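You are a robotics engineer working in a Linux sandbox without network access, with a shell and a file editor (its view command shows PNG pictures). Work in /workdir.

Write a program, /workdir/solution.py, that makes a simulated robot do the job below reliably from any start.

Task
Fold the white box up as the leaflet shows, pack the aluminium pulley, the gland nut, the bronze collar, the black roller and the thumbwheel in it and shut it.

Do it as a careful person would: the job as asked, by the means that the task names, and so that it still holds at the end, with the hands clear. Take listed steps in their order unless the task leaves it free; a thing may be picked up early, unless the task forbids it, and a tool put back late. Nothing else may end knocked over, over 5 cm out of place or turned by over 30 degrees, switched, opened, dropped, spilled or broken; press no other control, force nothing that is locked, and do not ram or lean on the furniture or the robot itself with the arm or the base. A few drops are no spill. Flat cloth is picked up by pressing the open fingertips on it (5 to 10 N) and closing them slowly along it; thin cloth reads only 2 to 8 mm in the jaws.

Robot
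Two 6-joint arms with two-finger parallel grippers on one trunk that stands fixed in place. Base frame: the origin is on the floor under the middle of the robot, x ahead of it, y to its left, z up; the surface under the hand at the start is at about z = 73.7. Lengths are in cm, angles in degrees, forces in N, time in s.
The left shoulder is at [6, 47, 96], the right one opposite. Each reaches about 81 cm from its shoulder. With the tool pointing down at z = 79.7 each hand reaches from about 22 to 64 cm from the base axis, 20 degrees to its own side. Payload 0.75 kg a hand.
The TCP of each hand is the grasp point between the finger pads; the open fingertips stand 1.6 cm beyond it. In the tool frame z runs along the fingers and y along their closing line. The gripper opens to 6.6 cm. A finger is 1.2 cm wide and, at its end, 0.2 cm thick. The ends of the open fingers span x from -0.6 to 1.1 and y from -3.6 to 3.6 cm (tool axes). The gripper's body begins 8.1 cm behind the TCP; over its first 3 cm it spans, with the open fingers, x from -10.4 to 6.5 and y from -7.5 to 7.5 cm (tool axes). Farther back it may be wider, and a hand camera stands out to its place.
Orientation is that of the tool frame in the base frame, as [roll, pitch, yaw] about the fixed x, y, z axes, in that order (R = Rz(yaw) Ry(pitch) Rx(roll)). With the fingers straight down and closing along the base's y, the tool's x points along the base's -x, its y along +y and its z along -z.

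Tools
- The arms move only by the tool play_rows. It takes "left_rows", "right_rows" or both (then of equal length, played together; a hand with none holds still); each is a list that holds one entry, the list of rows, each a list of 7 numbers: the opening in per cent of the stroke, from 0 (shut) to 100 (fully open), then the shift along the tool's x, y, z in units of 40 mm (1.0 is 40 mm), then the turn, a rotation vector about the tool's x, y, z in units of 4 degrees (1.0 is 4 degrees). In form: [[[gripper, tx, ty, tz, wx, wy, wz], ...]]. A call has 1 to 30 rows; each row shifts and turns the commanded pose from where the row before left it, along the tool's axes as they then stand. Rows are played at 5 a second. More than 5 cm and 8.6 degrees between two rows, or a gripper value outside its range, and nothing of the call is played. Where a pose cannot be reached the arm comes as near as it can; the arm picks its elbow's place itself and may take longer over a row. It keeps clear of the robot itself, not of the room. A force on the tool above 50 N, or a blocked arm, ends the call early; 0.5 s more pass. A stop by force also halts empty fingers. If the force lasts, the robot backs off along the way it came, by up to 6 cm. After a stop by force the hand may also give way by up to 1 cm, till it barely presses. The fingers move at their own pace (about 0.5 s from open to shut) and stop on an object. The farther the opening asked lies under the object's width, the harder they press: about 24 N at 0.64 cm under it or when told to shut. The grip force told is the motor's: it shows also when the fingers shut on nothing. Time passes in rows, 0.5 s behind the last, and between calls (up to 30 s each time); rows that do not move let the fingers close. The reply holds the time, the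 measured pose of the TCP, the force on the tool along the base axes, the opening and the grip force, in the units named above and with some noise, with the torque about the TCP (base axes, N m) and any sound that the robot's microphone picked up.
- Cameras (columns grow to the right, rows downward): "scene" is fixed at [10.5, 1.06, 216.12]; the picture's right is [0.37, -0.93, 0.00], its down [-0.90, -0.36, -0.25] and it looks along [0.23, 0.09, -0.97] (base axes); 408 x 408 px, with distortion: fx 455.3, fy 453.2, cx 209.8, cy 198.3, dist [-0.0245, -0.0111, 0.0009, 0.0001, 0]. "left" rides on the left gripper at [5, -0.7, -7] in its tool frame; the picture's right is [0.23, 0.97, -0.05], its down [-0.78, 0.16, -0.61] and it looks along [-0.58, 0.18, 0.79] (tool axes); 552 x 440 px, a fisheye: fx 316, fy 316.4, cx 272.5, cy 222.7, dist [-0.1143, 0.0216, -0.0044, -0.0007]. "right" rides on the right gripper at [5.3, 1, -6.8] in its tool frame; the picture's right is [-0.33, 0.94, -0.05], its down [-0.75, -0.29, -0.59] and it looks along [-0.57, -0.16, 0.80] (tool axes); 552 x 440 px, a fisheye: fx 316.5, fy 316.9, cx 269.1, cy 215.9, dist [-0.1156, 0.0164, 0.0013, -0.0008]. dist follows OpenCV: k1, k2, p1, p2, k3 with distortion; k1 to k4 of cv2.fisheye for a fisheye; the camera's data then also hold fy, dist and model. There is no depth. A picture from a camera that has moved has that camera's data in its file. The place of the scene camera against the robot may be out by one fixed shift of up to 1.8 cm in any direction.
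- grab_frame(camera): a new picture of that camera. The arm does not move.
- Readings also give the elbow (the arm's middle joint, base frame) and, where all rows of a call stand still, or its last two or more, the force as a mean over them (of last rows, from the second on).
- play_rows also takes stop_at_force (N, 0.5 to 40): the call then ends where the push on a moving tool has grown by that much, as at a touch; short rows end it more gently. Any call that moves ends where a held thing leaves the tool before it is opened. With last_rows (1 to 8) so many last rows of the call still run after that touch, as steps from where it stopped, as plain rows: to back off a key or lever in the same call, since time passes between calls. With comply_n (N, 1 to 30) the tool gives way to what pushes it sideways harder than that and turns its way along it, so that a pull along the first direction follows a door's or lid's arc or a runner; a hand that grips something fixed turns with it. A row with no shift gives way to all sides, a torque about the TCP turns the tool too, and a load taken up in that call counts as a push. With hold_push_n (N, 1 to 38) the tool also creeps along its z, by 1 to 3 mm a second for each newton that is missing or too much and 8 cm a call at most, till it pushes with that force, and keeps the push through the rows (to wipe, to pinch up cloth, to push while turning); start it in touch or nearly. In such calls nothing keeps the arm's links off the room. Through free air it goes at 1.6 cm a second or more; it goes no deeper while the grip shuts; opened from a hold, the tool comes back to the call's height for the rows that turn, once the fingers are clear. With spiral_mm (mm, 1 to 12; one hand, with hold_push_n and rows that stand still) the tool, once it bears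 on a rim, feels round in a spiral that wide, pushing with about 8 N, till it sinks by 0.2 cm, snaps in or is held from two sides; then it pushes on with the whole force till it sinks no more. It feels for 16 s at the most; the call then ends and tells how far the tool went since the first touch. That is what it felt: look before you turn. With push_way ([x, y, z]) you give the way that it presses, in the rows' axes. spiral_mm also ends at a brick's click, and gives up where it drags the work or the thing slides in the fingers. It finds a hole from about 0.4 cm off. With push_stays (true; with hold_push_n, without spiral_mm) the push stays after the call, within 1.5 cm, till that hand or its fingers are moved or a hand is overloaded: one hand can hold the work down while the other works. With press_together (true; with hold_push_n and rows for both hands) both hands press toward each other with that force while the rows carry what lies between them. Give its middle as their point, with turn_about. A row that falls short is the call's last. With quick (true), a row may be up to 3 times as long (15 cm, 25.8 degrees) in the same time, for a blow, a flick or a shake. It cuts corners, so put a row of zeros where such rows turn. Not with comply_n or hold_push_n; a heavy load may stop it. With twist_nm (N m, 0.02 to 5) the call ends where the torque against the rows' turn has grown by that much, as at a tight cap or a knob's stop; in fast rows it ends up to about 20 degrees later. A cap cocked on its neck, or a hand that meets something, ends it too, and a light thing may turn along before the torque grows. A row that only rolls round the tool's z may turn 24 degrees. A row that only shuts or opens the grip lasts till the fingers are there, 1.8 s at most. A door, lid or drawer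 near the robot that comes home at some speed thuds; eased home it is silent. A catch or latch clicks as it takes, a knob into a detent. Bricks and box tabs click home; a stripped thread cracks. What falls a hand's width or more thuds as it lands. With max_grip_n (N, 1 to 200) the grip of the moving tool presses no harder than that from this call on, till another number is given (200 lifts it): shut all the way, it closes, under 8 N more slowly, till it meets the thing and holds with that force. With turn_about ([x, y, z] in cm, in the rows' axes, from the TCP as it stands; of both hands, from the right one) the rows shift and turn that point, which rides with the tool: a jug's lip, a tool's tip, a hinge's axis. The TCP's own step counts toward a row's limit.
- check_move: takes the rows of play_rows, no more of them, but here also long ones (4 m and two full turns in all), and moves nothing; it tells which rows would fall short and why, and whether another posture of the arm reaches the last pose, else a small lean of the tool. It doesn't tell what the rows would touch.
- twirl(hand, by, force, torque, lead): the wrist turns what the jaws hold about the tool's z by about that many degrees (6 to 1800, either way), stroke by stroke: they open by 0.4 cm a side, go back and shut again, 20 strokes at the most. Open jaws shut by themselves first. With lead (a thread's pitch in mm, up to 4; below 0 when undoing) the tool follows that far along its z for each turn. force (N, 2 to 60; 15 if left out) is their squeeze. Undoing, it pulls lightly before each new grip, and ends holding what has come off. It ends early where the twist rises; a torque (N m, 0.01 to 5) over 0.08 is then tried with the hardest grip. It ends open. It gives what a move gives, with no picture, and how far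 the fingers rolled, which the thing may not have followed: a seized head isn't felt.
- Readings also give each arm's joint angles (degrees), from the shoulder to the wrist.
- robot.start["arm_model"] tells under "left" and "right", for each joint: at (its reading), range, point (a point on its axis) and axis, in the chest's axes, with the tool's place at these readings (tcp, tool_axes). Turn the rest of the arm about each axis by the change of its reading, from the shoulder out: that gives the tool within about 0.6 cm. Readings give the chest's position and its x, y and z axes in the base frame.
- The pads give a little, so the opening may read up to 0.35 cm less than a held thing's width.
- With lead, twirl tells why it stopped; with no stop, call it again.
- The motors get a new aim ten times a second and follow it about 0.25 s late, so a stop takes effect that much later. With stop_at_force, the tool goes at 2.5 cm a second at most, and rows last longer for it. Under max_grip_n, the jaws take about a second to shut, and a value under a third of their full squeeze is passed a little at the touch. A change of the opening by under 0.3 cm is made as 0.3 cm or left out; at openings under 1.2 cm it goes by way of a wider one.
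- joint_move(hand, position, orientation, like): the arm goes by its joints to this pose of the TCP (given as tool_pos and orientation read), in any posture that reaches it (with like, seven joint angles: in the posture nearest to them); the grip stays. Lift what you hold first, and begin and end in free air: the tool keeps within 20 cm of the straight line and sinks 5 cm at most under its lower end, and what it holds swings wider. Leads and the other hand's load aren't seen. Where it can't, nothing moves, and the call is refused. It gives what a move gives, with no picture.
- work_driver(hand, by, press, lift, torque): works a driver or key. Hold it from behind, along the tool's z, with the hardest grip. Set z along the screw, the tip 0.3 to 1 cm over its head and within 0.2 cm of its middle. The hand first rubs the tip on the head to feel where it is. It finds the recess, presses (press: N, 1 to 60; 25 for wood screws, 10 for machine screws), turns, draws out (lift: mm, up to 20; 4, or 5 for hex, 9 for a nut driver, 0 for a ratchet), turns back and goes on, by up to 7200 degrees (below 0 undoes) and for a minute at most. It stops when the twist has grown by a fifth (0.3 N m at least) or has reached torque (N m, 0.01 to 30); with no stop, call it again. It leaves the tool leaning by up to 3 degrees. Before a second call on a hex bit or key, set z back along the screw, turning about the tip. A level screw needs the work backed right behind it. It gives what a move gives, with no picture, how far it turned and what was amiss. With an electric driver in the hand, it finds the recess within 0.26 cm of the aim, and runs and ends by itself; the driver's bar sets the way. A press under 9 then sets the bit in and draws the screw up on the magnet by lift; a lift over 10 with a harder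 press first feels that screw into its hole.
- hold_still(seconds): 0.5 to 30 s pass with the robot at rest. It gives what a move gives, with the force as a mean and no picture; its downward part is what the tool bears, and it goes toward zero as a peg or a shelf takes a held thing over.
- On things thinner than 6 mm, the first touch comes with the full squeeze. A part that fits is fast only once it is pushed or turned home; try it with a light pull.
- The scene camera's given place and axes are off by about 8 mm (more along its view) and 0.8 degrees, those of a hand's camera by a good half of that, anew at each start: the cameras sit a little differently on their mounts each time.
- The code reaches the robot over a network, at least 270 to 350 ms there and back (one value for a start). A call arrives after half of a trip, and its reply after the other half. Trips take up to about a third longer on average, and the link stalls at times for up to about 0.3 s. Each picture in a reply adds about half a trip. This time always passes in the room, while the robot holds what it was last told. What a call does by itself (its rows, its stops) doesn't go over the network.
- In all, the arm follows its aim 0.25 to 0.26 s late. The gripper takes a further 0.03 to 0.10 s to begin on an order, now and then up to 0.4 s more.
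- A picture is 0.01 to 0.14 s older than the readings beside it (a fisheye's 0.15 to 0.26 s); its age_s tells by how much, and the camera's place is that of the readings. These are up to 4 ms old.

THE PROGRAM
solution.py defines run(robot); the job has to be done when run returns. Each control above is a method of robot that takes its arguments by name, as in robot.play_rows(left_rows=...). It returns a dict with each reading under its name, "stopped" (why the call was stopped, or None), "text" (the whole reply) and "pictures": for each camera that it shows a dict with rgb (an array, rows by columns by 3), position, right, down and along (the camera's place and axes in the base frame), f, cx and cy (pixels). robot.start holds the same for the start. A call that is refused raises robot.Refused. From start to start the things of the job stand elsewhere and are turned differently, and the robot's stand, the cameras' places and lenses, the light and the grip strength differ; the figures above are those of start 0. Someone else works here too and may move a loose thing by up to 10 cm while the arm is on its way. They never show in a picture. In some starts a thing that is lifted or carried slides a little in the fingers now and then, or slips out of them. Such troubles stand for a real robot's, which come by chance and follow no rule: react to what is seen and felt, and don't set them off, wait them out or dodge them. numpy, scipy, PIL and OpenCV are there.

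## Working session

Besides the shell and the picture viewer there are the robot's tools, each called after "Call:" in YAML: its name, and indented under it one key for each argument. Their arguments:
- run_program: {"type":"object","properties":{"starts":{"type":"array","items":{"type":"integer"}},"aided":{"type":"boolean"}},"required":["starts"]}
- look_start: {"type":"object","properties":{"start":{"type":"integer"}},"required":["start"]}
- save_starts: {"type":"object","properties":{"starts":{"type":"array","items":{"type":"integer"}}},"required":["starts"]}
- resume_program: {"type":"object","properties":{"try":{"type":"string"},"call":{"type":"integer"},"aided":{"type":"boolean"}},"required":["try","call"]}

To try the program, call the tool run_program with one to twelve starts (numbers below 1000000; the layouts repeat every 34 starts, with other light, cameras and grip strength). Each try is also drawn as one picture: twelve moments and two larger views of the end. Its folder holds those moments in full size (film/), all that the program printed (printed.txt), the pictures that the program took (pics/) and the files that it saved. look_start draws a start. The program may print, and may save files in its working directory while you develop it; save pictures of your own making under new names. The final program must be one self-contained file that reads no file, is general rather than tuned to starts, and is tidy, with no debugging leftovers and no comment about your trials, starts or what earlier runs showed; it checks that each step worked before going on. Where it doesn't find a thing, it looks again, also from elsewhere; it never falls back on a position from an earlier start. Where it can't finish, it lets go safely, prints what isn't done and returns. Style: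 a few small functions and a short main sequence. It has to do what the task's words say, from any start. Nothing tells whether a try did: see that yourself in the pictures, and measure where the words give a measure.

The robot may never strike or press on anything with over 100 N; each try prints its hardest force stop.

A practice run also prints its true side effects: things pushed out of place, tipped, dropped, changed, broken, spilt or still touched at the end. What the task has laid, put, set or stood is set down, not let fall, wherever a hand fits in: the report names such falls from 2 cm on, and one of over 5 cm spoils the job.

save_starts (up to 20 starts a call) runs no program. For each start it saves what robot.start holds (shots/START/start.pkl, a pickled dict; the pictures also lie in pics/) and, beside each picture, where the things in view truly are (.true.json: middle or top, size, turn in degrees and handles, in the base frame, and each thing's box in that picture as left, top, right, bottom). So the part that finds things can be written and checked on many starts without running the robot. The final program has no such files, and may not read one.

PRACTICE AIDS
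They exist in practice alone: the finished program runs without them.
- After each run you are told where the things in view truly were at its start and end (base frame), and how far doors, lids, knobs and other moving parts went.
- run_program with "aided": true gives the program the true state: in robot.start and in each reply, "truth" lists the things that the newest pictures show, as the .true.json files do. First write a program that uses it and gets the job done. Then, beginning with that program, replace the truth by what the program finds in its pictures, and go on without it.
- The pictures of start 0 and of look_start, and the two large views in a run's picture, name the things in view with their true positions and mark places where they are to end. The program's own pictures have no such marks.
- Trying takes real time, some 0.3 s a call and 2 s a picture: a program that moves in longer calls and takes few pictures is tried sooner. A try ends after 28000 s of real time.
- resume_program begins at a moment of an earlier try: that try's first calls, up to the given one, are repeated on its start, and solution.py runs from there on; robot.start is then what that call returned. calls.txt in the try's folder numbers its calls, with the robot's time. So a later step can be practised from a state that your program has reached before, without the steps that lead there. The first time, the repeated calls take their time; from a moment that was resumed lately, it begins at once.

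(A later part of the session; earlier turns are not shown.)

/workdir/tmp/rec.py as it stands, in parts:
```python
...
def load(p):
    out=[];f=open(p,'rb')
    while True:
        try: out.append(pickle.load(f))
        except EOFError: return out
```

Call:
run_program:
  starts: [1,7,9,10,13,14,17,23,29,30,31,33]
  aided: true

```text
start 1: the program ran to its end; ended at 96 s after 67 calls; force stops 0; side effects: none; picture: runs/041_start1/film.png
truly, at the start (base frame, cm): white box middle [33.2, -3.9, 74.5], turned -13.0 degrees; aluminium pulley middle [40.1, -33.7, 75.3], turned -158.0 degrees; white box inside top [33.2, -3.7, 74.7], turned -13.0 degrees; gland nut middle [49.2, -28.3, 75.3], turned -8.0 degrees; bronze collar middle [55.6, 11.0, 75.4], turned -72.0 degrees; black roller middle [58.1, 31.0, 75.3], turned -152.0 degrees; thumbwheel middle [54.0, -35.7, 75.2], turned 60.0 degrees; white box inner wall middle [29.4, -19.9, 74.5], turned to -0.0 degrees (shut 90.0, open 0.0); white box wall top middle [30.0, -17.1, 74.5], turned to -0.0 degrees (shut 90.0, open 0.0); white box right front ear middle [43.1, -17.3, 74.5], turned to -0.0 degrees (shut 90.0, open 0.0); white box front wall middle [30.7, -14.3, 74.5], turned to -0.0 degrees (shut 90.0, open 0.0); white box left back ear middle [23.3, 9.5, 74.5], turned to 0.0 degrees (shut 90.0, open 0.0); white box back wall middle [35.7, 6.6, 74.5], turned to -0.0 degrees (shut 90.0, open 0.0); white box left side middle [20.8, -0.9, 74.5], turned to 0.0 degrees (shut 90.0, open 0.0); white box right side middle [45.6, -6.8, 74.5], turned to 0.0 degrees (shut 90.0, open 0.0); white box left lid wing middle [26.8, 19.5, 74.5], turned to 0.0 degrees (shut 90.0, open 0.0)
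truly, at the end (base frame, cm): white box middle [33.2, -3.9, 74.5], turned -13.0 degrees; aluminium pulley middle [40.1, -33.7, 75.3], turned -158.0 degrees; white box inside top [33.2, -3.7, 74.7], turned -13.0 degrees; gland nut middle [49.2, -28.3, 75.3], turned -8.0 degrees; bronze collar middle [55.6, 11.0, 75.4], turned -72.0 degrees; black roller middle [58.1, 31.0, 75.3], turned -152.0 degrees; thumbwheel middle [54.0, -35.7, 75.2], turned 60.0 degrees; white box lid flap middle [40.3, 26.0, 74.5], turned to 0.0 degrees (shut 90.0, open 0.0); white box left lid wing middle [26.8, 19.5, 74.5], turned to 0.0 degrees (shut 90.0, open 0.0); white box inner wall middle [29.4, -19.9, 74.5], turned to -0.0 degrees (shut 90.0, open 0.0); white box wall top middle [30.0, -17.1, 74.5], turned to -0.0 degrees (shut 90.0, open 0.0)
truly, parts that move: white box inner wall turns from 90 (shut) to 0 (open) degrees: -0 at the start, -0 to -0 on the way, -0 at the end; white box wall top turns from 90 (shut) to 0 (open) degrees: -0 at the start, -0 to -0 on the way, -0 at the end; white box right front ear turns from 90 (shut) to 0 (open) degrees: -0 at the start, -0 to -0 on the way, -0 at the end; white box front wall turns from 90 (shut) to 0 (open) degrees: -0 at the start, -0 to -0 on the way, -0 at the end; white box left back ear turns from 90 (shut) to 0 (open) degrees: 0 at the start, 0 to 0 on the way, 0 at the end; white box back wall turns from 90 (shut) to 0 (open) degrees: -0 at the start, -0 to -0 on the way, -0 at the end; white box left side turns from 90 (shut) to 0 (open) degrees: 0 at the start, 0 to 0 on the way, 0 at the end; white box right side turns from 90 (shut) to 0 (open) degrees: 0 at the start, 0 to 0 on the way, 0 at the end

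start 7: the program ran to its end; ended at 104 s after 67 calls; force stops 0; side effects: none; picture: runs/041_start7/film.png
truly, at the start (base frame, cm): white box middle [46.7, -8.4, 75.0], turned 19.0 degrees; aluminium pulley middle [40.4, -39.7, 75.8], turned 108.0 degrees; white box inside top [46.6, -8.2, 75.2], turned 19.0 degrees; gland nut middle [63.0, -30.2, 75.8], turned -42.0 degrees; bronze collar middle [52.4, 31.1, 75.9], turned -17.0 degrees; black roller middle [40.5, -30.4, 75.8], turned -128.0 degrees; thumbwheel middle [49.7, 36.7, 75.7], turned 90.0 degrees; white box left front ear middle [38.2, -22.7, 75.0], turned to -0.0 degrees (shut 90.0, open 0.0); white box left side middle [34.7, -12.6, 75.0], turned to 0.0 degrees (shut 90.0, open 0.0); white box front wall middle [50.2, -18.5, 75.0], turned to -0.0 degrees (shut 90.0, open 0.0); white box wall top middle [51.2, -21.2, 75.0], turned to -0.0 degrees (shut 90.0, open 0.0); white box inner wall middle [52.1, -23.9, 75.0], turned to -0.0 degrees (shut 90.0, open 0.0); white box left lid wing middle [28.6, 7.8, 75.0], turned to 0.0 degrees (shut 90.0, open 0.0); white box left back ear middle [31.1, -2.5, 75.0], turned to 0.0 degrees (shut 90.0, open 0.0); white box lid middle [39.7, 11.4, 75.0], turned to 0.0 degrees (shut 90.0, open 0.0); white box lid flap middle [36.5, 20.6, 75.0], turned to 0.0 degrees (shut 90.0, open 0.0)
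truly, at the end (base frame, cm): white box middle [46.7, -8.4, 75.0], turned 19.0 degrees; aluminium pulley middle [40.4, -39.7, 75.8], turned 108.0 degrees; white box inside top [46.6, -8.2, 75.2], turned 19.0 degrees; gland nut middle [63.0, -30.2, 75.8], turned -42.0 degrees; bronze collar middle [52.4, 31.1, 75.9], turned -17.0 degrees; black roller middle [40.5, -30.4, 75.8], turned -128.0 degrees; thumbwheel middle [49.7, 36.7, 75.7], turned 90.0 degrees; white box left front ear middle [38.2, -22.7, 75.0], turned to -0.0 degrees (shut 90.0, open 0.0); white box lid flap middle [36.5, 20.6, 75.0], turned to 0.0 degrees (shut 90.0, open 0.0)
truly, parts that move: white box left front ear turns from 90 (shut) to 0 (open) degrees: -0 at the start, -0 to -0 on the way, -0 at the end; white box left side turns from 90 (shut) to 0 (open) degrees: 0 at the start, 0 to 0 on the way, 0 at the end; white box front wall turns from 90 (shut) to 0 (open) degrees: -0 at the start, -0 to -0 on the way, -0 at the end; white box wall top turns from 90 (shut) to 0 (open) degrees: -0 at the start, -0 to -0 on the way, -0 at the end; white box inner wall turns from 90 (shut) to 0 (open) degrees: -0 at the start, -0 to -0 on the way, -0 at the end; white box left lid wing turns from 90 (shut) to 0 (open) degrees: 0 at the start, 0 to 0 on the way, 0 at the end; white box left back ear turns from 90 (shut) to 0 (open) degrees: 0 at the start, 0 to 0 on the way, 0 at the end; white box lid turns from 90 (shut) to 0 (open) degrees: 0 at the start, 0 to 0 on the way, 0 at the end

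start 9: the program ran to its end; ended at 99 s after 67 calls; force stops 0; side effects: none; picture: runs/041_start9/film.png
truly, at the start (base frame, cm): white box middle [40.4, -12.7, 73.2], turned 38.0 degrees; aluminium pulley middle [34.2, -41.2, 74.0], turned 29.0 degrees; white box inside top [40.3, -12.5, 73.4], turned 38.0 degrees; gland nut middle [26.8, -31.1, 74.0], turned 52.0 degrees; bronze collar middle [46.9, 26.7, 74.1], turned 14.0 degrees; black roller middle [55.9, -37.5, 74.0], turned -174.0 degrees; thumbwheel middle [58.3, 26.7, 73.9], turned -105.0 degrees; white box back wall middle [33.7, -4.2, 73.2], turned to -0.0 degrees (shut 90.0, open 0.0); white box lid middle [27.4, 3.8, 73.2], turned to -0.0 degrees (shut 90.0, open 0.0); white box right lid wing middle [36.4, 11.2, 73.2], turned to 0.0 degrees (shut 90.0, open 0.0); white box right back ear middle [43.7, 3.6, 73.2], turned to 0.0 degrees (shut 90.0, open 0.0); white box left front ear middle [37.1, -29.0, 73.2], turned to -0.0 degrees (shut 90.0, open 0.0); white box inner wall middle [50.6, -25.6, 73.2], turned to -0.0 degrees (shut 90.0, open 0.0); white box wall top middle [48.8, -23.3, 73.2], turned to -0.0 degrees (shut 90.0, open 0.0); white box front wall middle [47.1, -21.1, 73.2], turned to -0.0 degrees (shut 90.0, open 0.0); white box lid flap middle [21.4, 11.4, 73.2], turned to 0.0 degrees (shut 90.0, open 0.0)
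truly, at the end (base frame, cm): white box middle [40.4, -12.7, 73.2], turned 38.0 degrees; aluminium pulley middle [34.2, -41.2, 74.0], turned 29.0 degrees; white box inside top [40.3, -12.5, 73.4], turned 38.0 degrees; gland nut middle [26.8, -31.1, 74.0], turned 52.0 degrees; bronze collar middle [46.9, 26.7, 74.1], turned 14.0 degrees; black roller middle [55.9, -37.5, 74.0], turned -174.0 degrees; thumbwheel middle [58.3, 26.7, 73.9], turned -105.0 degrees; white box left front ear middle [37.1, -29.0, 73.2], turned to -0.0 degrees (shut 90.0, open 0.0); white box left side middle [30.4, -20.5, 73.2], turned to 0.0 degrees (shut 90.0, open 0.0)
truly, parts that move: white box back wall turns from 90 (shut) to 0 (open) degrees: -0 at the start, -0 to -0 on the way, -0 at the end; white box lid turns from 90 (shut) to 0 (open) degrees: -0 at the start, -0 to -0 on the way, -0 at the end; white box right lid wing turns from 90 (shut) to 0 (open) degrees: 0 at the start, 0 to 0 on the way, 0 at the end; white box right back ear turns from 90 (shut) to 0 (open) degrees: 0 at the start, 0 to 0 on the way, 0 at the end; white box left front ear turns from 90 (shut) to 0 (open) degrees: -0 at the start, -0 to -0 on the way, -0 at the end; white box inner wall turns from 90 (shut) to 0 (open) degrees: -0 at the start, -0 to -0 on the way, -0 at the end; white box wall top turns from 90 (shut) to 0 (open) degrees: -0 at the start, -0 to -0 on the way, -0 at the end; white box front wall turns from 90 (shut) to 0 (open) degrees: -0 at the start, -0 to -0 on the way, -0 at the end

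start 10: the program ran to its end; ended at 95 s after 67 calls; force stops 0; side effects: none; picture: runs/041_start10/film.png
truly, at the start (base frame, cm): white box middle [43.3, 2.2, 73.2], turned 0.0 degrees; aluminium pulley middle [31.8, 33.6, 74.0], turned -11.0 degrees; white box inside top [43.3, 2.4, 73.4], turned 0.0 degrees; gland nut middle [35.7, -20.8, 74.0], turned 179.0 degrees; bronze collar middle [32.6, 43.3, 74.1], turned -45.0 degrees; black roller middle [51.7, -25.6, 74.0], turned 5.0 degrees; thumbwheel middle [51.8, -33.1, 73.9], turned -58.0 degrees; white box left front ear middle [30.5, -8.5, 73.2], turned to -0.0 degrees (shut 90.0, open 0.0); white box wall top middle [43.2, -11.4, 73.2], turned to -0.0 degrees (shut 90.0, open 0.0); white box inner wall middle [43.2, -14.2, 73.2], turned to -0.0 degrees (shut 90.0, open 0.0); white box front wall middle [43.2, -8.5, 73.2], turned to -0.0 degrees (shut 90.0, open 0.0); white box left side middle [30.6, 2.3, 73.2], turned to 0.0 degrees (shut 90.0, open 0.0); white box left back ear middle [30.7, 13.0, 73.2], turned to 0.0 degrees (shut 90.0, open 0.0); white box left lid wing middle [31.8, 23.5, 73.2], turned to 0.0 degrees (shut 90.0, open 0.0); white box back wall middle [43.4, 12.9, 73.2], turned to -0.0 degrees (shut 90.0, open 0.0); white box lid middle [43.4, 23.1, 73.2], turned to 0.0 degrees (shut 90.0, open 0.0)
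truly, at the end (base frame, cm): white box middle [43.3, 2.2, 73.2], turned 0.0 degrees; aluminium pulley middle [31.8, 33.6, 74.0], turned -11.0 degrees; white box inside top [43.3, 2.4, 73.4], turned 0.0 degrees; gland nut middle [35.7, -20.8, 74.0], turned 179.0 degrees; bronze collar middle [32.6, 43.3, 74.1], turned -45.0 degrees; black roller middle [51.7, -25.6, 74.0], turned 5.0 degrees; thumbwheel middle [51.8, -33.1, 73.9], turned -58.0 degrees; white box lid flap middle [43.5, 32.9, 73.2], turned to 0.0 degrees (shut 90.0, open 0.0); white box left lid wing middle [31.8, 23.5, 73.2], turned to 0.0 degrees (shut 90.0, open 0.0); white box lid middle [43.4, 23.1, 73.2], turned to 0.0 degrees (shut 90.0, open 0.0)
truly, parts that move: white box left front ear turns from 90 (shut) to 0 (open) degrees: -0 at the start, -0 to -0 on the way, -0 at the end; white box wall top turns from 90 (shut) to 0 (open) degrees: -0 at the start, -0 to -0 on the way, -0 at the end; white box inner wall turns from 90 (shut) to 0 (open) degrees: -0 at the start, -0 to -0 on the way, -0 at the end; white box front wall turns from 90 (shut) to 0 (open) degrees: -0 at the start, -0 to -0 on the way, -0 at the end; white box left side turns from 90 (shut) to 0 (open) degrees: 0 at the start, 0 to 0 on the way, 0 at the end; white box left back ear turns from 90 (shut) to 0 (open) degrees: 0 at the start, 0 to 0 on the way, 0 at the end; white box left lid wing turns from 90 (shut) to 0 (open) degrees: 0 at the start, 0 to 0 on the way, 0 at the end; white box back wall turns from 90 (shut) to 0 (open) degrees: -0 at the start, -0 to -0 on the way, -0 at the end

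start 13: the program ran to its end; ended at 95 s after 67 calls; force stops 0; side effects: none; picture: runs/041_start13/film.png
truly, at the start (base frame, cm): white box middle [44.9, -10.0, 73.6], turned 39.0 degrees; aluminium pulley middle [37.9, -31.2, 74.4], turned -178.0 degrees; white box inside top [44.8, -9.9, 73.8], turned 39.0 degrees; gland nut middle [52.5, 29.3, 74.4], turned 178.0 degrees; bronze collar middle [45.8, 37.3, 74.5], turned 93.0 degrees; black roller middle [72.0, -25.5, 74.4], turned -6.0 degrees; thumbwheel middle [66.5, -38.7, 74.3], turned -38.0 degrees; white box left front ear middle [41.7, -26.4, 73.6], turned to -0.0 degrees (shut 90.0, open 0.0); white box inner wall middle [55.1, -22.9, 73.6], turned to -0.0 degrees (shut 90.0, open 0.0); white box wall top middle [53.4, -20.7, 73.6], turned to -0.0 degrees (shut 90.0, open 0.0); white box front wall middle [51.6, -18.4, 73.6], turned to -0.0 degrees (shut 90.0, open 0.0); white box lid middle [31.8, 6.3, 73.6], turned to 0.0 degrees (shut 90.0, open 0.0); white box right lid wing middle [40.8, 13.8, 73.6], turned to 0.0 degrees (shut 90.0, open 0.0); white box lid flap middle [25.8, 13.9, 73.6], turned to 0.0 degrees (shut 90.0, open 0.0); white box left side middle [34.9, -18.0, 73.6], turned to 0.0 degrees (shut 90.0, open 0.0); white box back wall middle [38.2, -1.7, 73.6], turned to -0.0 degrees (shut 90.0, open 0.0)
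truly, at the end (base frame, cm): white box middle [44.9, -10.0, 73.6], turned 39.0 degrees; aluminium pulley middle [37.9, -31.2, 74.4], turned -178.0 degrees; white box inside top [44.8, -9.9, 73.8], turned 39.0 degrees; gland nut middle [52.5, 29.3, 74.4], turned 178.0 degrees; bronze collar middle [45.8, 37.3, 74.5], turned 93.0 degrees; black roller middle [72.0, -25.5, 74.4], turned -6.0 degrees; thumbwheel middle [66.5, -38.7, 74.3], turned -38.0 degrees; white box left front ear middle [41.7, -26.4, 73.6], turned to -0.0 degrees (shut 90.0, open 0.0); white box left side middle [34.9, -18.0, 73.6], turned to 0.0 degrees (shut 90.0, open 0.0)
truly, parts that move: white box left front ear turns from 90 (shut) to 0 (open) degrees: -0 at the start, -0 to -0 on the way, -0 at the end; white box inner wall turns from 90 (shut) to 0 (open) degrees: -0 at the start, -0 to -0 on the way, -0 at the end; white box wall top turns from 90 (shut) to 0 (open) degrees: -0 at the start, -0 to -0 on the way, -0 at the end; white box front wall turns from 90 (shut) to 0 (open) degrees: -0 at the start, -0 to -0 on the way, -0 at the end; white box lid turns from 90 (shut) to 0 (open) degrees: 0 at the start, 0 to 0 on the way, 0 at the end; white box right lid wing turns from 90 (shut) to 0 (open) degrees: 0 at the start, 0 to 0 on the way, 0 at the end; white box lid flap turns from 90 (shut) to 0 (open) degrees: 0 at the start, 0 to 0 on the way, 0 at the end; white box left side turns from 90 (shut) to 0 (open) degrees: 0 at the start, 0 to 0 on the way, 0 at the end

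start 14: the program ran to its end; ended at 98 s after 67 calls; force stops 0; side effects: none; picture: runs/041_start14/film.png
truly, at the start (base frame, cm): white box middle [44.0, -3.3, 75.0], turned 174.0 degrees; aluminium pulley middle [37.4, -40.9, 75.8], turned 174.0 degrees; white box inside top [44.0, -3.5, 75.2], turned 174.0 degrees; gland nut middle [63.5, -31.6, 75.8], turned 44.0 degrees; bronze collar middle [46.2, 26.6, 75.9], turned -147.0 degrees; black roller middle [55.4, 40.5, 75.8], turned -87.0 degrees; thumbwheel middle [72.4, -41.1, 75.7], turned -74.0 degrees; white box right front ear middle [32.5, 8.7, 75.0], turned to -0.0 degrees (shut 90.0, open 0.0); white box right side middle [31.4, -2.0, 75.0], turned to -0.0 degrees (shut 90.0, open 0.0); white box front wall middle [45.2, 7.3, 75.0], turned to -0.0 degrees (shut 90.0, open 0.0); white box wall top middle [45.5, 10.2, 75.0], turned to -0.0 degrees (shut 90.0, open 0.0); white box inner wall middle [45.8, 13.0, 75.0], turned to -0.0 degrees (shut 90.0, open 0.0); white box right back ear middle [30.3, -12.6, 75.0], turned to 0.0 degrees (shut 90.0, open 0.0); white box back wall middle [42.9, -14.0, 75.0], turned to -0.0 degrees (shut 90.0, open 0.0); white box left front ear middle [57.8, 6.0, 75.0], turned to -0.0 degrees (shut 90.0, open 0.0); white box left side middle [56.7, -4.7, 75.0], turned to 0.0 degrees (shut 90.0, open 0.0)
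truly, at the end (base frame, cm): white box middle [44.0, -3.3, 75.0], turned 174.0 degrees; aluminium pulley middle [37.4, -40.9, 75.8], turned 174.0 degrees; white box inside top [44.0, -3.5, 75.2], turned 174.0 degrees; gland nut middle [63.5, -31.6, 75.8], turned 44.0 degrees; bronze collar middle [46.2, 26.6, 75.9], turned -147.0 degrees; black roller middle [55.4, 40.5, 75.8], turned -87.0 degrees; thumbwheel middle [72.4, -41.1, 75.7], turned -74.0 degrees; white box lid flap middle [40.8, -33.9, 75.0], turned to 0.0 degrees (shut 90.0, open 0.0); white box right lid wing middle [30.2, -23.2, 75.0], turned to 0.0 degrees (shut 90.0, open 0.0); white box lid middle [41.8, -24.2, 75.0], turned to 0.0 degrees (shut 90.0, open 0.0)
truly, parts that move: white box right front ear turns from 90 (shut) to 0 (open) degrees: -0 at the start, -0 to -0 on the way, -0 at the end; white box right side turns from 90 (shut) to 0 (open) degrees: -0 at the start, -0 to -0 on the way, -0 at the end; white box front wall turns from 90 (shut) to 0 (open) degrees: -0 at the start, -0 to -0 on the way, -0 at the end; white box wall top turns from 90 (shut) to 0 (open) degrees: -0 at the start, -0 to -0 on the way, -0 at the end; white box inner wall turns from 90 (shut) to 0 (open) degrees: -0 at the start, -0 to -0 on the way, -0 at the end; white box right back ear turns from 90 (shut) to 0 (open) degrees: 0 at the start, 0 to 0 on the way, 0 at the end; white box back wall turns from 90 (shut) to 0 (open) degrees: -0 at the start, -0 to -0 on the way, -0 at the end; white box left front ear turns from 90 (shut) to 0 (open) degrees: -0 at the start, -0 to -0 on the way, -0 at the end

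start 17: the program ran to its end; ended at 102 s after 67 calls; force stops 0; side effects: none; picture: runs/041_start17/film.png
truly, at the start (base frame, cm): white box middle [36.5, -3.3, 73.3], turned -16.0 degrees; aluminium pulley middle [60.9, 25.8, 74.0], turned -154.0 degrees; white box inside top [36.5, -3.1, 73.4], turned -16.0 degrees; gland nut middle [34.9, -27.7, 74.0], turned 141.0 degrees; bronze collar middle [47.4, -24.3, 74.1], turned -59.0 degrees; black roller middle [27.3, 34.4, 74.0], turned 8.0 degrees; thumbwheel middle [29.5, -28.1, 74.0], turned 34.0 degrees; white box back wall middle [39.5, 7.0, 73.3], turned to -0.0 degrees (shut 90.0, open 0.0); white box wall top middle [32.7, -16.4, 73.3], turned to -0.0 degrees (shut 90.0, open 0.0); white box front wall middle [33.5, -13.6, 73.3], turned to -0.0 degrees (shut 90.0, open 0.0); white box lid middle [42.3, 16.8, 73.3], turned to 0.0 degrees (shut 90.0, open 0.0); white box inner wall middle [31.9, -19.1, 73.3], turned to -0.0 degrees (shut 90.0, open 0.0); white box right front ear middle [45.7, -17.1, 73.3], turned to -0.0 degrees (shut 90.0, open 0.0); white box right back ear middle [51.6, 3.4, 73.3], turned to 0.0 degrees (shut 90.0, open 0.0); white box left back ear middle [27.2, 10.5, 73.3], turned to 0.0 degrees (shut 90.0, open 0.0); white box right lid wing middle [53.6, 13.9, 73.3], turned to 0.0 degrees (shut 90.0, open 0.0)
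truly, at the end (base frame, cm): white box middle [36.5, -3.3, 73.3], turned -16.0 degrees; aluminium pulley middle [60.9, 25.8, 74.0], turned -154.0 degrees; white box inside top [36.5, -3.1, 73.4], turned -16.0 degrees; gland nut middle [34.9, -27.7, 74.0], turned 141.0 degrees; bronze collar middle [47.4, -24.3, 74.1], turned -59.0 degrees; black roller middle [27.3, 34.4, 74.0], turned 8.0 degrees; thumbwheel middle [29.5, -28.1, 74.0], turned 34.0 degrees; white box left lid wing middle [31.2, 20.4, 73.3], turned to 0.0 degrees (shut 90.0, open 0.0); white box lid flap middle [45.0, 26.2, 73.3], turned to 0.0 degrees (shut 90.0, open 0.0); white box inner wall middle [31.9, -19.1, 73.3], turned to -0.0 degrees (shut 90.0, open 0.0)
truly, parts that move: white box back wall turns from 90 (shut) to 0 (open) degrees: -0 at the start, -0 to -0 on the way, -0 at the end; white box wall top turns from 90 (shut) to 0 (open) degrees: -0 at the start, -0 to -0 on the way, -0 at the end; white box front wall turns from 90 (shut) to 0 (open) degrees: -0 at the start, -0 to -0 on the way, -0 at the end; white box lid turns from 90 (shut) to 0 (open) degrees: 0 at the start, 0 to 0 on the way, 0 at the end; white box inner wall turns from 90 (shut) to 0 (open) degrees: -0 at the start, -0 to -0 on the way, -0 at the end; white box right front ear turns from 90 (shut) to 0 (open) degrees: -0 at the start, -0 to -0 on the way, -0 at the end; white box right back ear turns from 90 (shut) to 0 (open) degrees: 0 at the start, 0 to 0 on the way, 0 at the end; white box left back ear turns from 90 (shut) to 0 (open) degrees: 0 at the start, 0 to 0 on the way, 0 at the end

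start 23: the program ran to its end; ended at 95 s after 67 calls; force stops 0; side effects: none; picture: runs/041_start23/film.png
truly, at the start (base frame, cm): white box middle [38.5, -10.9, 73.3], turned 44.0 degrees; aluminium pulley middle [53.2, -46.7, 74.1], turned -54.0 degrees; white box inside top [38.4, -10.8, 73.5], turned 44.0 degrees; gland nut middle [22.7, 31.5, 74.1], turned 167.0 degrees; bronze collar middle [46.3, -36.1, 74.2], turned 9.0 degrees; black roller middle [57.1, -34.9, 74.1], turned 37.0 degrees; thumbwheel middle [42.7, 21.6, 74.0], turned -33.0 degrees; white box left front ear middle [36.8, -27.4, 73.3], turned to -0.0 degrees (shut 90.0, open 0.0); white box back wall middle [31.1, -3.2, 73.3], turned to -0.0 degrees (shut 90.0, open 0.0); white box right back ear middle [40.2, 5.6, 73.3], turned to 0.0 degrees (shut 90.0, open 0.0); white box inner wall middle [49.9, -22.7, 73.3], turned to -0.0 degrees (shut 90.0, open 0.0); white box wall top middle [48.0, -20.7, 73.3], turned to -0.0 degrees (shut 90.0, open 0.0); white box front wall middle [45.9, -18.6, 73.3], turned to -0.0 degrees (shut 90.0, open 0.0); white box right lid wing middle [32.1, 12.5, 73.3], turned to 0.0 degrees (shut 90.0, open 0.0); white box lid middle [24.0, 4.2, 73.3], turned to -0.0 degrees (shut 90.0, open 0.0); white box right side middle [47.7, -2.1, 73.3], turned to 0.0 degrees (shut 90.0, open 0.0)
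truly, at the end (base frame, cm): white box middle [38.5, -10.9, 73.3], turned 44.0 degrees; aluminium pulley middle [53.2, -46.7, 74.1], turned -54.0 degrees; white box inside top [38.4, -10.8, 73.5], turned 44.0 degrees; gland nut middle [22.7, 31.5, 74.1], turned 167.0 degrees; bronze collar middle [46.3, -36.1, 74.2], turned 9.0 degrees; black roller middle [57.1, -34.9, 74.1], turned 37.0 degrees; thumbwheel middle [42.7, 21.6, 74.0], turned -33.0 degrees; white box left front ear middle [36.8, -27.4, 73.3], turned to -0.0 degrees (shut 90.0, open 0.0); white box left side middle [29.3, -19.7, 73.3], turned to 0.0 degrees (shut 90.0, open 0.0)
truly, parts that move: white box left front ear turns from 90 (shut) to 0 (open) degrees: -0 at the start, -0 to -0 on the way, -0 at the end; white box back wall turns from 90 (shut) to 0 (open) degrees: -0 at the start, -0 to -0 on the way, -0 at the end; white box right back ear turns from 90 (shut) to 0 (open) degrees: 0 at the start, 0 to 0 on the way, 0 at the end; white box inner wall turns from 90 (shut) to 0 (open) degrees: -0 at the start, -0 to -0 on the way, -0 at the end; white box wall top turns from 90 (shut) to 0 (open) degrees: -0 at the start, -0 to -0 on the way, -0 at the end; white box front wall turns from 90 (shut) to 0 (open) degrees: -0 at the start, -0 to -0 on the way, -0 at the end; white box right lid wing turns from 90 (shut) to 0 (open) degrees: 0 at the start, 0 to 0 on the way, 0 at the end; white box lid turns from 90 (shut) to 0 (open) degrees: -0 at the start, -0 to -0 on the way, -0 at the end

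start 29: the program ran to its end; ended at 95 s after 67 calls; force stops 0; side effects: none; picture: runs/041_start29/film.png
truly, at the start (base frame, cm): white box middle [32.9, -18.2, 73.9], turned -11.0 degrees; aluminium pulley middle [35.7, 22.8, 74.6], turned 30.0 degrees; white box inside top [32.9, -18.0, 74.0], turned -11.0 degrees; gland nut middle [54.5, 19.8, 74.6], turned 160.0 degrees; bronze collar middle [32.5, -49.8, 74.7], turned -122.0 degrees; black roller middle [28.3, -42.8, 74.6], turned 29.0 degrees; thumbwheel middle [48.0, -38.6, 74.6], turned -39.0 degrees; white box left back ear middle [22.4, -5.3, 73.9], turned to 0.0 degrees (shut 90.0, open 0.0); white box back wall middle [34.9, -7.6, 73.9], turned to -0.0 degrees (shut 90.0, open 0.0); white box left lid wing middle [25.5, 4.9, 73.9], turned to 0.0 degrees (shut 90.0, open 0.0); white box lid middle [36.9, 2.4, 73.9], turned to 0.0 degrees (shut 90.0, open 0.0); white box left side middle [20.4, -15.7, 73.9], turned to 0.0 degrees (shut 90.0, open 0.0); white box inner wall middle [29.8, -34.3, 73.9], turned to -0.0 degrees (shut 90.0, open 0.0); white box lid flap middle [38.7, 12.0, 73.9], turned to 0.0 degrees (shut 90.0, open 0.0); white box wall top middle [30.3, -31.5, 73.9], turned to -0.0 degrees (shut 90.0, open 0.0); white box right back ear middle [47.4, -10.1, 73.9], turned to 0.0 degrees (shut 90.0, open 0.0)
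truly, at the end (base frame, cm): white box middle [32.9, -18.2, 73.9], turned -11.0 degrees; aluminium pulley middle [35.7, 22.8, 74.6], turned 30.0 degrees; white box inside top [32.9, -18.0, 74.0], turned -11.0 degrees; gland nut middle [54.5, 19.8, 74.6], turned 160.0 degrees; bronze collar middle [32.5, -49.8, 74.7], turned -122.0 degrees; black roller middle [28.3, -42.8, 74.6], turned 29.0 degrees; thumbwheel middle [48.0, -38.6, 74.6], turned -39.0 degrees; white box inner wall middle [29.8, -34.3, 73.9], turned to -0.0 degrees (shut 90.0, open 0.0); white box wall top middle [30.3, -31.5, 73.9], turned to -0.0 degrees (shut 90.0, open 0.0); white box front wall middle [30.8, -28.7, 73.9], turned to -0.0 degrees (shut 90.0, open 0.0); white box right front ear middle [43.3, -31.1, 73.9], turned to -0.0 degrees (shut 90.0, open 0.0); white box left front ear middle [18.4, -26.3, 73.9], turned to -0.0 degrees (shut 90.0, open 0.0)
truly, parts that move: white box left back ear turns from 90 (shut) to 0 (open) degrees: 0 at the start, 0 to 0 on the way, 0 at the end; white box back wall turns from 90 (shut) to 0 (open) degrees: -0 at the start, -0 to -0 on the way, -0 at the end; white box left lid wing turns from 90 (shut) to 0 (open) degrees: 0 at the start, 0 to 0 on the way, 0 at the end; white box lid turns from 90 (shut) to 0 (open) degrees: 0 at the start, 0 to 0 on the way, 0 at the end; white box left side turns from 90 (shut) to 0 (open) degrees: 0 at the start, 0 to 0 on the way, 0 at the end; white box inner wall turns from 90 (shut) to 0 (open) degrees: -0 at the start, -0 to -0 on the way, -0 at the end; white box lid flap turns from 90 (shut) to 0 (open) degrees: 0 at the start, 0 to 0 on the way, 0 at the end; white box wall top turns from 90 (shut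) to 0 (open) degrees: -0 at the start, -0 to -0 on the way, -0 at the end

start 30: the program ran to its end; ended at 92 s after 67 calls; force stops 0; side effects: none; picture: runs/041_start30/film.png
truly, at the start (base frame, cm): white box middle [35.9, -4.0, 73.4], turned 1.0 degrees; aluminium pulley middle [28.9, -34.8, 74.1], turned 72.0 degrees; white box inside top [35.9, -3.8, 73.5], turned 1.0 degrees; gland nut middle [50.5, 39.0, 74.1], turned -65.0 degrees; bronze collar middle [56.7, -38.1, 74.2], turned -22.0 degrees; black roller middle [39.8, 32.3, 74.1], turned 122.0 degrees; thumbwheel middle [49.5, -32.0, 74.1], turned 165.0 degrees; white box back wall middle [35.7, 6.8, 73.4], turned to -0.0 degrees (shut 90.0, open 0.0); white box lid middle [35.5, 17.0, 73.4], turned to 0.0 degrees (shut 90.0, open 0.0); white box right back ear middle [48.4, 6.9, 73.4], turned to 0.0 degrees (shut 90.0, open 0.0); white box right lid wing middle [47.2, 17.5, 73.4], turned to 0.0 degrees (shut 90.0, open 0.0); leaflet middle [63.9, 8.0, 86.5], turned -72.0 degrees; white box right side middle [48.6, -3.7, 73.4], turned to 0.0 degrees (shut 90.0, open 0.0); white box lid flap middle [35.3, 26.7, 73.4], turned to 0.0 degrees (shut 90.0, open 0.0); white box left lid wing middle [23.8, 17.1, 73.4], turned to 0.0 degrees (shut 90.0, open 0.0); white box left back ear middle [23.0, 6.5, 73.4], turned to 0.0 degrees (shut 90.0, open 0.0)
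truly, at the end (base frame, cm): white box middle [35.9, -4.0, 73.4], turned 1.0 degrees; aluminium pulley middle [28.9, -34.8, 74.1], turned 72.0 degrees; white box inside top [35.9, -3.8, 73.5], turned 1.0 degrees; gland nut middle [50.5, 39.0, 74.1], turned -65.0 degrees; bronze collar middle [56.7, -38.1, 74.2], turned -22.0 degrees; black roller middle [39.8, 32.3, 74.1], turned 122.0 degrees; thumbwheel middle [49.5, -32.0, 74.1], turned 165.0 degrees; white box lid flap middle [35.3, 26.7, 73.4], turned to 0.0 degrees (shut 90.0, open 0.0); white box inner wall middle [36.2, -20.4, 73.4], turned to -0.0 degrees (shut 90.0, open 0.0)
truly, parts that move: white box back wall turns from 90 (shut) to 0 (open) degrees: -0 at the start, -0 to -0 on the way, -0 at the end; white box lid turns from 90 (shut) to 0 (open) degrees: 0 at the start, 0 to 0 on the way, 0 at the end; white box right back ear turns from 90 (shut) to 0 (open) degrees: 0 at the start, 0 to 0 on the way, 0 at the end; white box right lid wing turns from 90 (shut) to 0 (open) degrees: 0 at the start, 0 to 0 on the way, 0 at the end; white box right side turns from 90 (shut) to 0 (open) degrees: 0 at the start, 0 to 0 on the way, 0 at the end; white box lid flap turns from 90 (shut) to 0 (open) degrees: 0 at the start, 0 to 0 on the way, 0 at the end; white box left lid wing turns from 90 (shut) to 0 (open) degrees: 0 at the start, 0 to 0 on the way, 0 at the end; white box left back ear turns from 90 (shut) to 0 (open) degrees: 0 at the start, 0 to 0 on the way, 0 at the end

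start 31: the program ran to its end; ended at 97 s after 67 calls; force stops 0; side effects: none; picture: runs/041_start31/film.png
truly, at the start (base frame, cm): white box middle [45.8, -13.9, 74.4], turned -155.0 degrees; aluminium pulley middle [61.9, -45.5, 75.1], turned -70.0 degrees; white box inside top [45.9, -14.1, 74.5], turned -155.0 degrees; gland nut middle [36.1, 15.5, 75.1], turned 136.0 degrees; bronze collar middle [33.7, -41.3, 75.2], turned -22.0 degrees; black roller middle [43.6, 13.7, 75.1], turned 175.0 degrees; thumbwheel middle [37.7, -47.1, 75.1], turned -9.0 degrees; white box right front ear middle [29.8, -9.6, 74.4], turned to -0.0 degrees (shut 90.0, open 0.0); white box inner wall middle [38.8, 1.0, 74.4], turned to 0.0 degrees (shut 90.0, open 0.0); white box wall top middle [40.0, -1.6, 74.4], turned to -0.0 degrees (shut 90.0, open 0.0); white box front wall middle [41.3, -4.2, 74.4], turned to -0.0 degrees (shut 90.0, open 0.0); white box right side middle [34.3, -19.3, 74.4], turned to 0.0 degrees (shut 90.0, open 0.0); white box left front ear middle [52.7, 1.2, 74.4], turned to -0.0 degrees (shut 90.0, open 0.0); white box right back ear middle [38.9, -29.0, 74.4], turned to 0.0 degrees (shut 90.0, open 0.0); white box right lid wing middle [44.3, -38.1, 74.4], turned to 0.0 degrees (shut 90.0, open 0.0); white box left side middle [57.3, -8.5, 74.4], turned to 0.0 degrees (shut 90.0, open 0.0)
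truly, at the end (base frame, cm): white box middle [45.8, -13.9, 74.4], turned -155.0 degrees; aluminium pulley middle [61.9, -45.5, 75.1], turned -70.0 degrees; white box inside top [45.9, -14.1, 74.5], turned -155.0 degrees; gland nut middle [36.1, 15.5, 75.1], turned 136.0 degrees; bronze collar middle [33.7, -41.3, 75.2], turned -22.0 degrees; black roller middle [43.6, 13.7, 75.1], turned 175.0 degrees; thumbwheel middle [37.7, -47.1, 75.1], turned -9.0 degrees; white box right lid wing middle [44.3, -38.1, 74.4], turned to 0.0 degrees (shut 90.0, open 0.0); white box right back ear middle [38.9, -29.0, 74.4], turned to 0.0 degrees (shut 90.0, open 0.0); white box right side middle [34.3, -19.3, 74.4], turned to 0.0 degrees (shut 90.0, open 0.0); white box lid middle [54.8, -32.9, 74.4], turned to 0.0 degrees (shut 90.0, open 0.0)
truly, parts that move: white box right front ear turns from 90 (shut) to 0 (open) degrees: -0 at the start, -0 to -0 on the way, -0 at the end; white box inner wall turns from 90 (shut) to 0 (open) degrees: 0 at the start, 0 to 0 on the way, 0 at the end; white box wall top turns from 90 (shut) to 0 (open) degrees: -0 at the start, -0 to -0 on the way, -0 at the end; white box front wall turns from 90 (shut) to 0 (open) degrees: -0 at the start, -0 to -0 on the way, -0 at the end; white box right side turns from 90 (shut) to 0 (open) degrees: 0 at the start, 0 to 0 on the way, 0 at the end; white box left front ear turns from 90 (shut) to 0 (open) degrees: -0 at the start, -0 to -0 on the way, -0 at the end; white box right back ear turns from 90 (shut) to 0 (open) degrees: 0 at the start, 0 to 0 on the way, 0 at the end; white box right lid wing turns from 90 (shut) to 0 (open) degrees: 0 at the start, 0 to 0 on the way, 0 at the end

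start 33: the program ran to its end; ended at 90 s after 67 calls; force stops 0; side effects: none; picture: runs/041_start33/film.png
truly, at the start (base frame, cm): white box middle [36.2, -4.0, 73.9], turned -14.0 degrees; aluminium pulley middle [41.4, 38.1, 74.6], turned 138.0 degrees; white box inside top [36.2, -3.8, 74.0], turned -14.0 degrees; gland nut middle [23.5, 44.4, 74.6], turned 172.0 degrees; bronze collar middle [31.3, -27.0, 74.7], turned -46.0 degrees; black roller middle [54.8, -20.8, 74.6], turned -105.0 degrees; thumbwheel middle [45.8, -26.6, 74.6], turned 16.0 degrees; white box front wall middle [33.6, -14.4, 73.9], turned to -0.0 degrees (shut 90.0, open 0.0); white box wall top middle [32.9, -17.2, 73.9], turned to -0.0 degrees (shut 90.0, open 0.0); white box inner wall middle [32.2, -20.0, 73.9], turned to -0.0 degrees (shut 90.0, open 0.0); white box back wall middle [38.8, 6.4, 73.9], turned to -0.0 degrees (shut 90.0, open 0.0); white box left back ear middle [26.5, 9.4, 73.9], turned to 0.0 degrees (shut 90.0, open 0.0); white box lid middle [41.3, 16.3, 73.9], turned to 0.0 degrees (shut 90.0, open 0.0); white box left lid wing middle [30.1, 19.5, 73.9], turned to 0.0 degrees (shut 90.0, open 0.0); white box left front ear middle [21.3, -11.3, 73.9], turned to -0.0 degrees (shut 90.0, open 0.0); white box right front ear middle [45.9, -17.5, 73.9], turned to -0.0 degrees (shut 90.0, open 0.0)
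truly, at the end (base frame, cm): white box middle [36.2, -4.0, 73.9], turned -14.0 degrees; aluminium pulley middle [41.4, 38.1, 74.6], turned 138.0 degrees; white box inside top [36.2, -3.8, 74.0], turned -14.0 degrees; gland nut middle [23.5, 44.4, 74.6], turned 172.0 degrees; bronze collar middle [31.3, -27.0, 74.7], turned -46.0 degrees; black roller middle [54.8, -20.8, 74.6], turned -105.0 degrees; thumbwheel middle [45.8, -26.6, 74.6], turned 16.0 degrees; white box lid flap middle [43.7, 25.7, 73.9], turned to 0.0 degrees (shut 90.0, open 0.0); white box inner wall middle [32.2, -20.0, 73.9], turned to -0.0 degrees (shut 90.0, open 0.0); white box left lid wing middle [30.1, 19.5, 73.9], turned to 0.0 degrees (shut 90.0, open 0.0); white box wall top middle [32.9, -17.2, 73.9], turned to -0.0 degrees (shut 90.0, open 0.0)
truly, parts that move: white box front wall turns from 90 (shut) to 0 (open) degrees: -0 at the start, -0 to -0 on the way, -0 at the end; white box wall top turns from 90 (shut) to 0 (open) degrees: -0 at the start, -0 to -0 on the way, -0 at the end; white box inner wall turns from 90 (shut) to 0 (open) degrees: -0 at the start, -0 to -0 on the way, -0 at the end; white box back wall turns from 90 (shut) to 0 (open) degrees: -0 at the start, -0 to -0 on the way, -0 at the end; white box left back ear turns from 90 (shut) to 0 (open) degrees: 0 at the start, 0 to 0 on the way, 0 at the end; white box lid turns from 90 (shut) to 0 (open) degrees: 0 at the start, 0 to 0 on the way, 0 at the end; white box left lid wing turns from 90 (shut) to 0 (open) degrees: 0 at the start, 0 to 0 on the way, 0 at the end; white box left front ear turns from 90 (shut) to 0 (open) degrees: -0 at the start, -0 to -0 on the way, -0 at the end
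```

```bash
cd /workdir && python -c "
import pickle,numpy as np,cv2
st,T,D=pickle.load(open('runs/041_start1/views.pkl','rb'))
ims=[cv2.resize(d[2]['rgb'],(276,220),interpolation=cv2.INTER_AREA) for d in D]
cv2.imwrite('tmp/v.png',np.vstack([np.hstack(ims[i:i+5]) for i in range(0,30,5)])[...,::-1])
"
```

```text
(no output)
```

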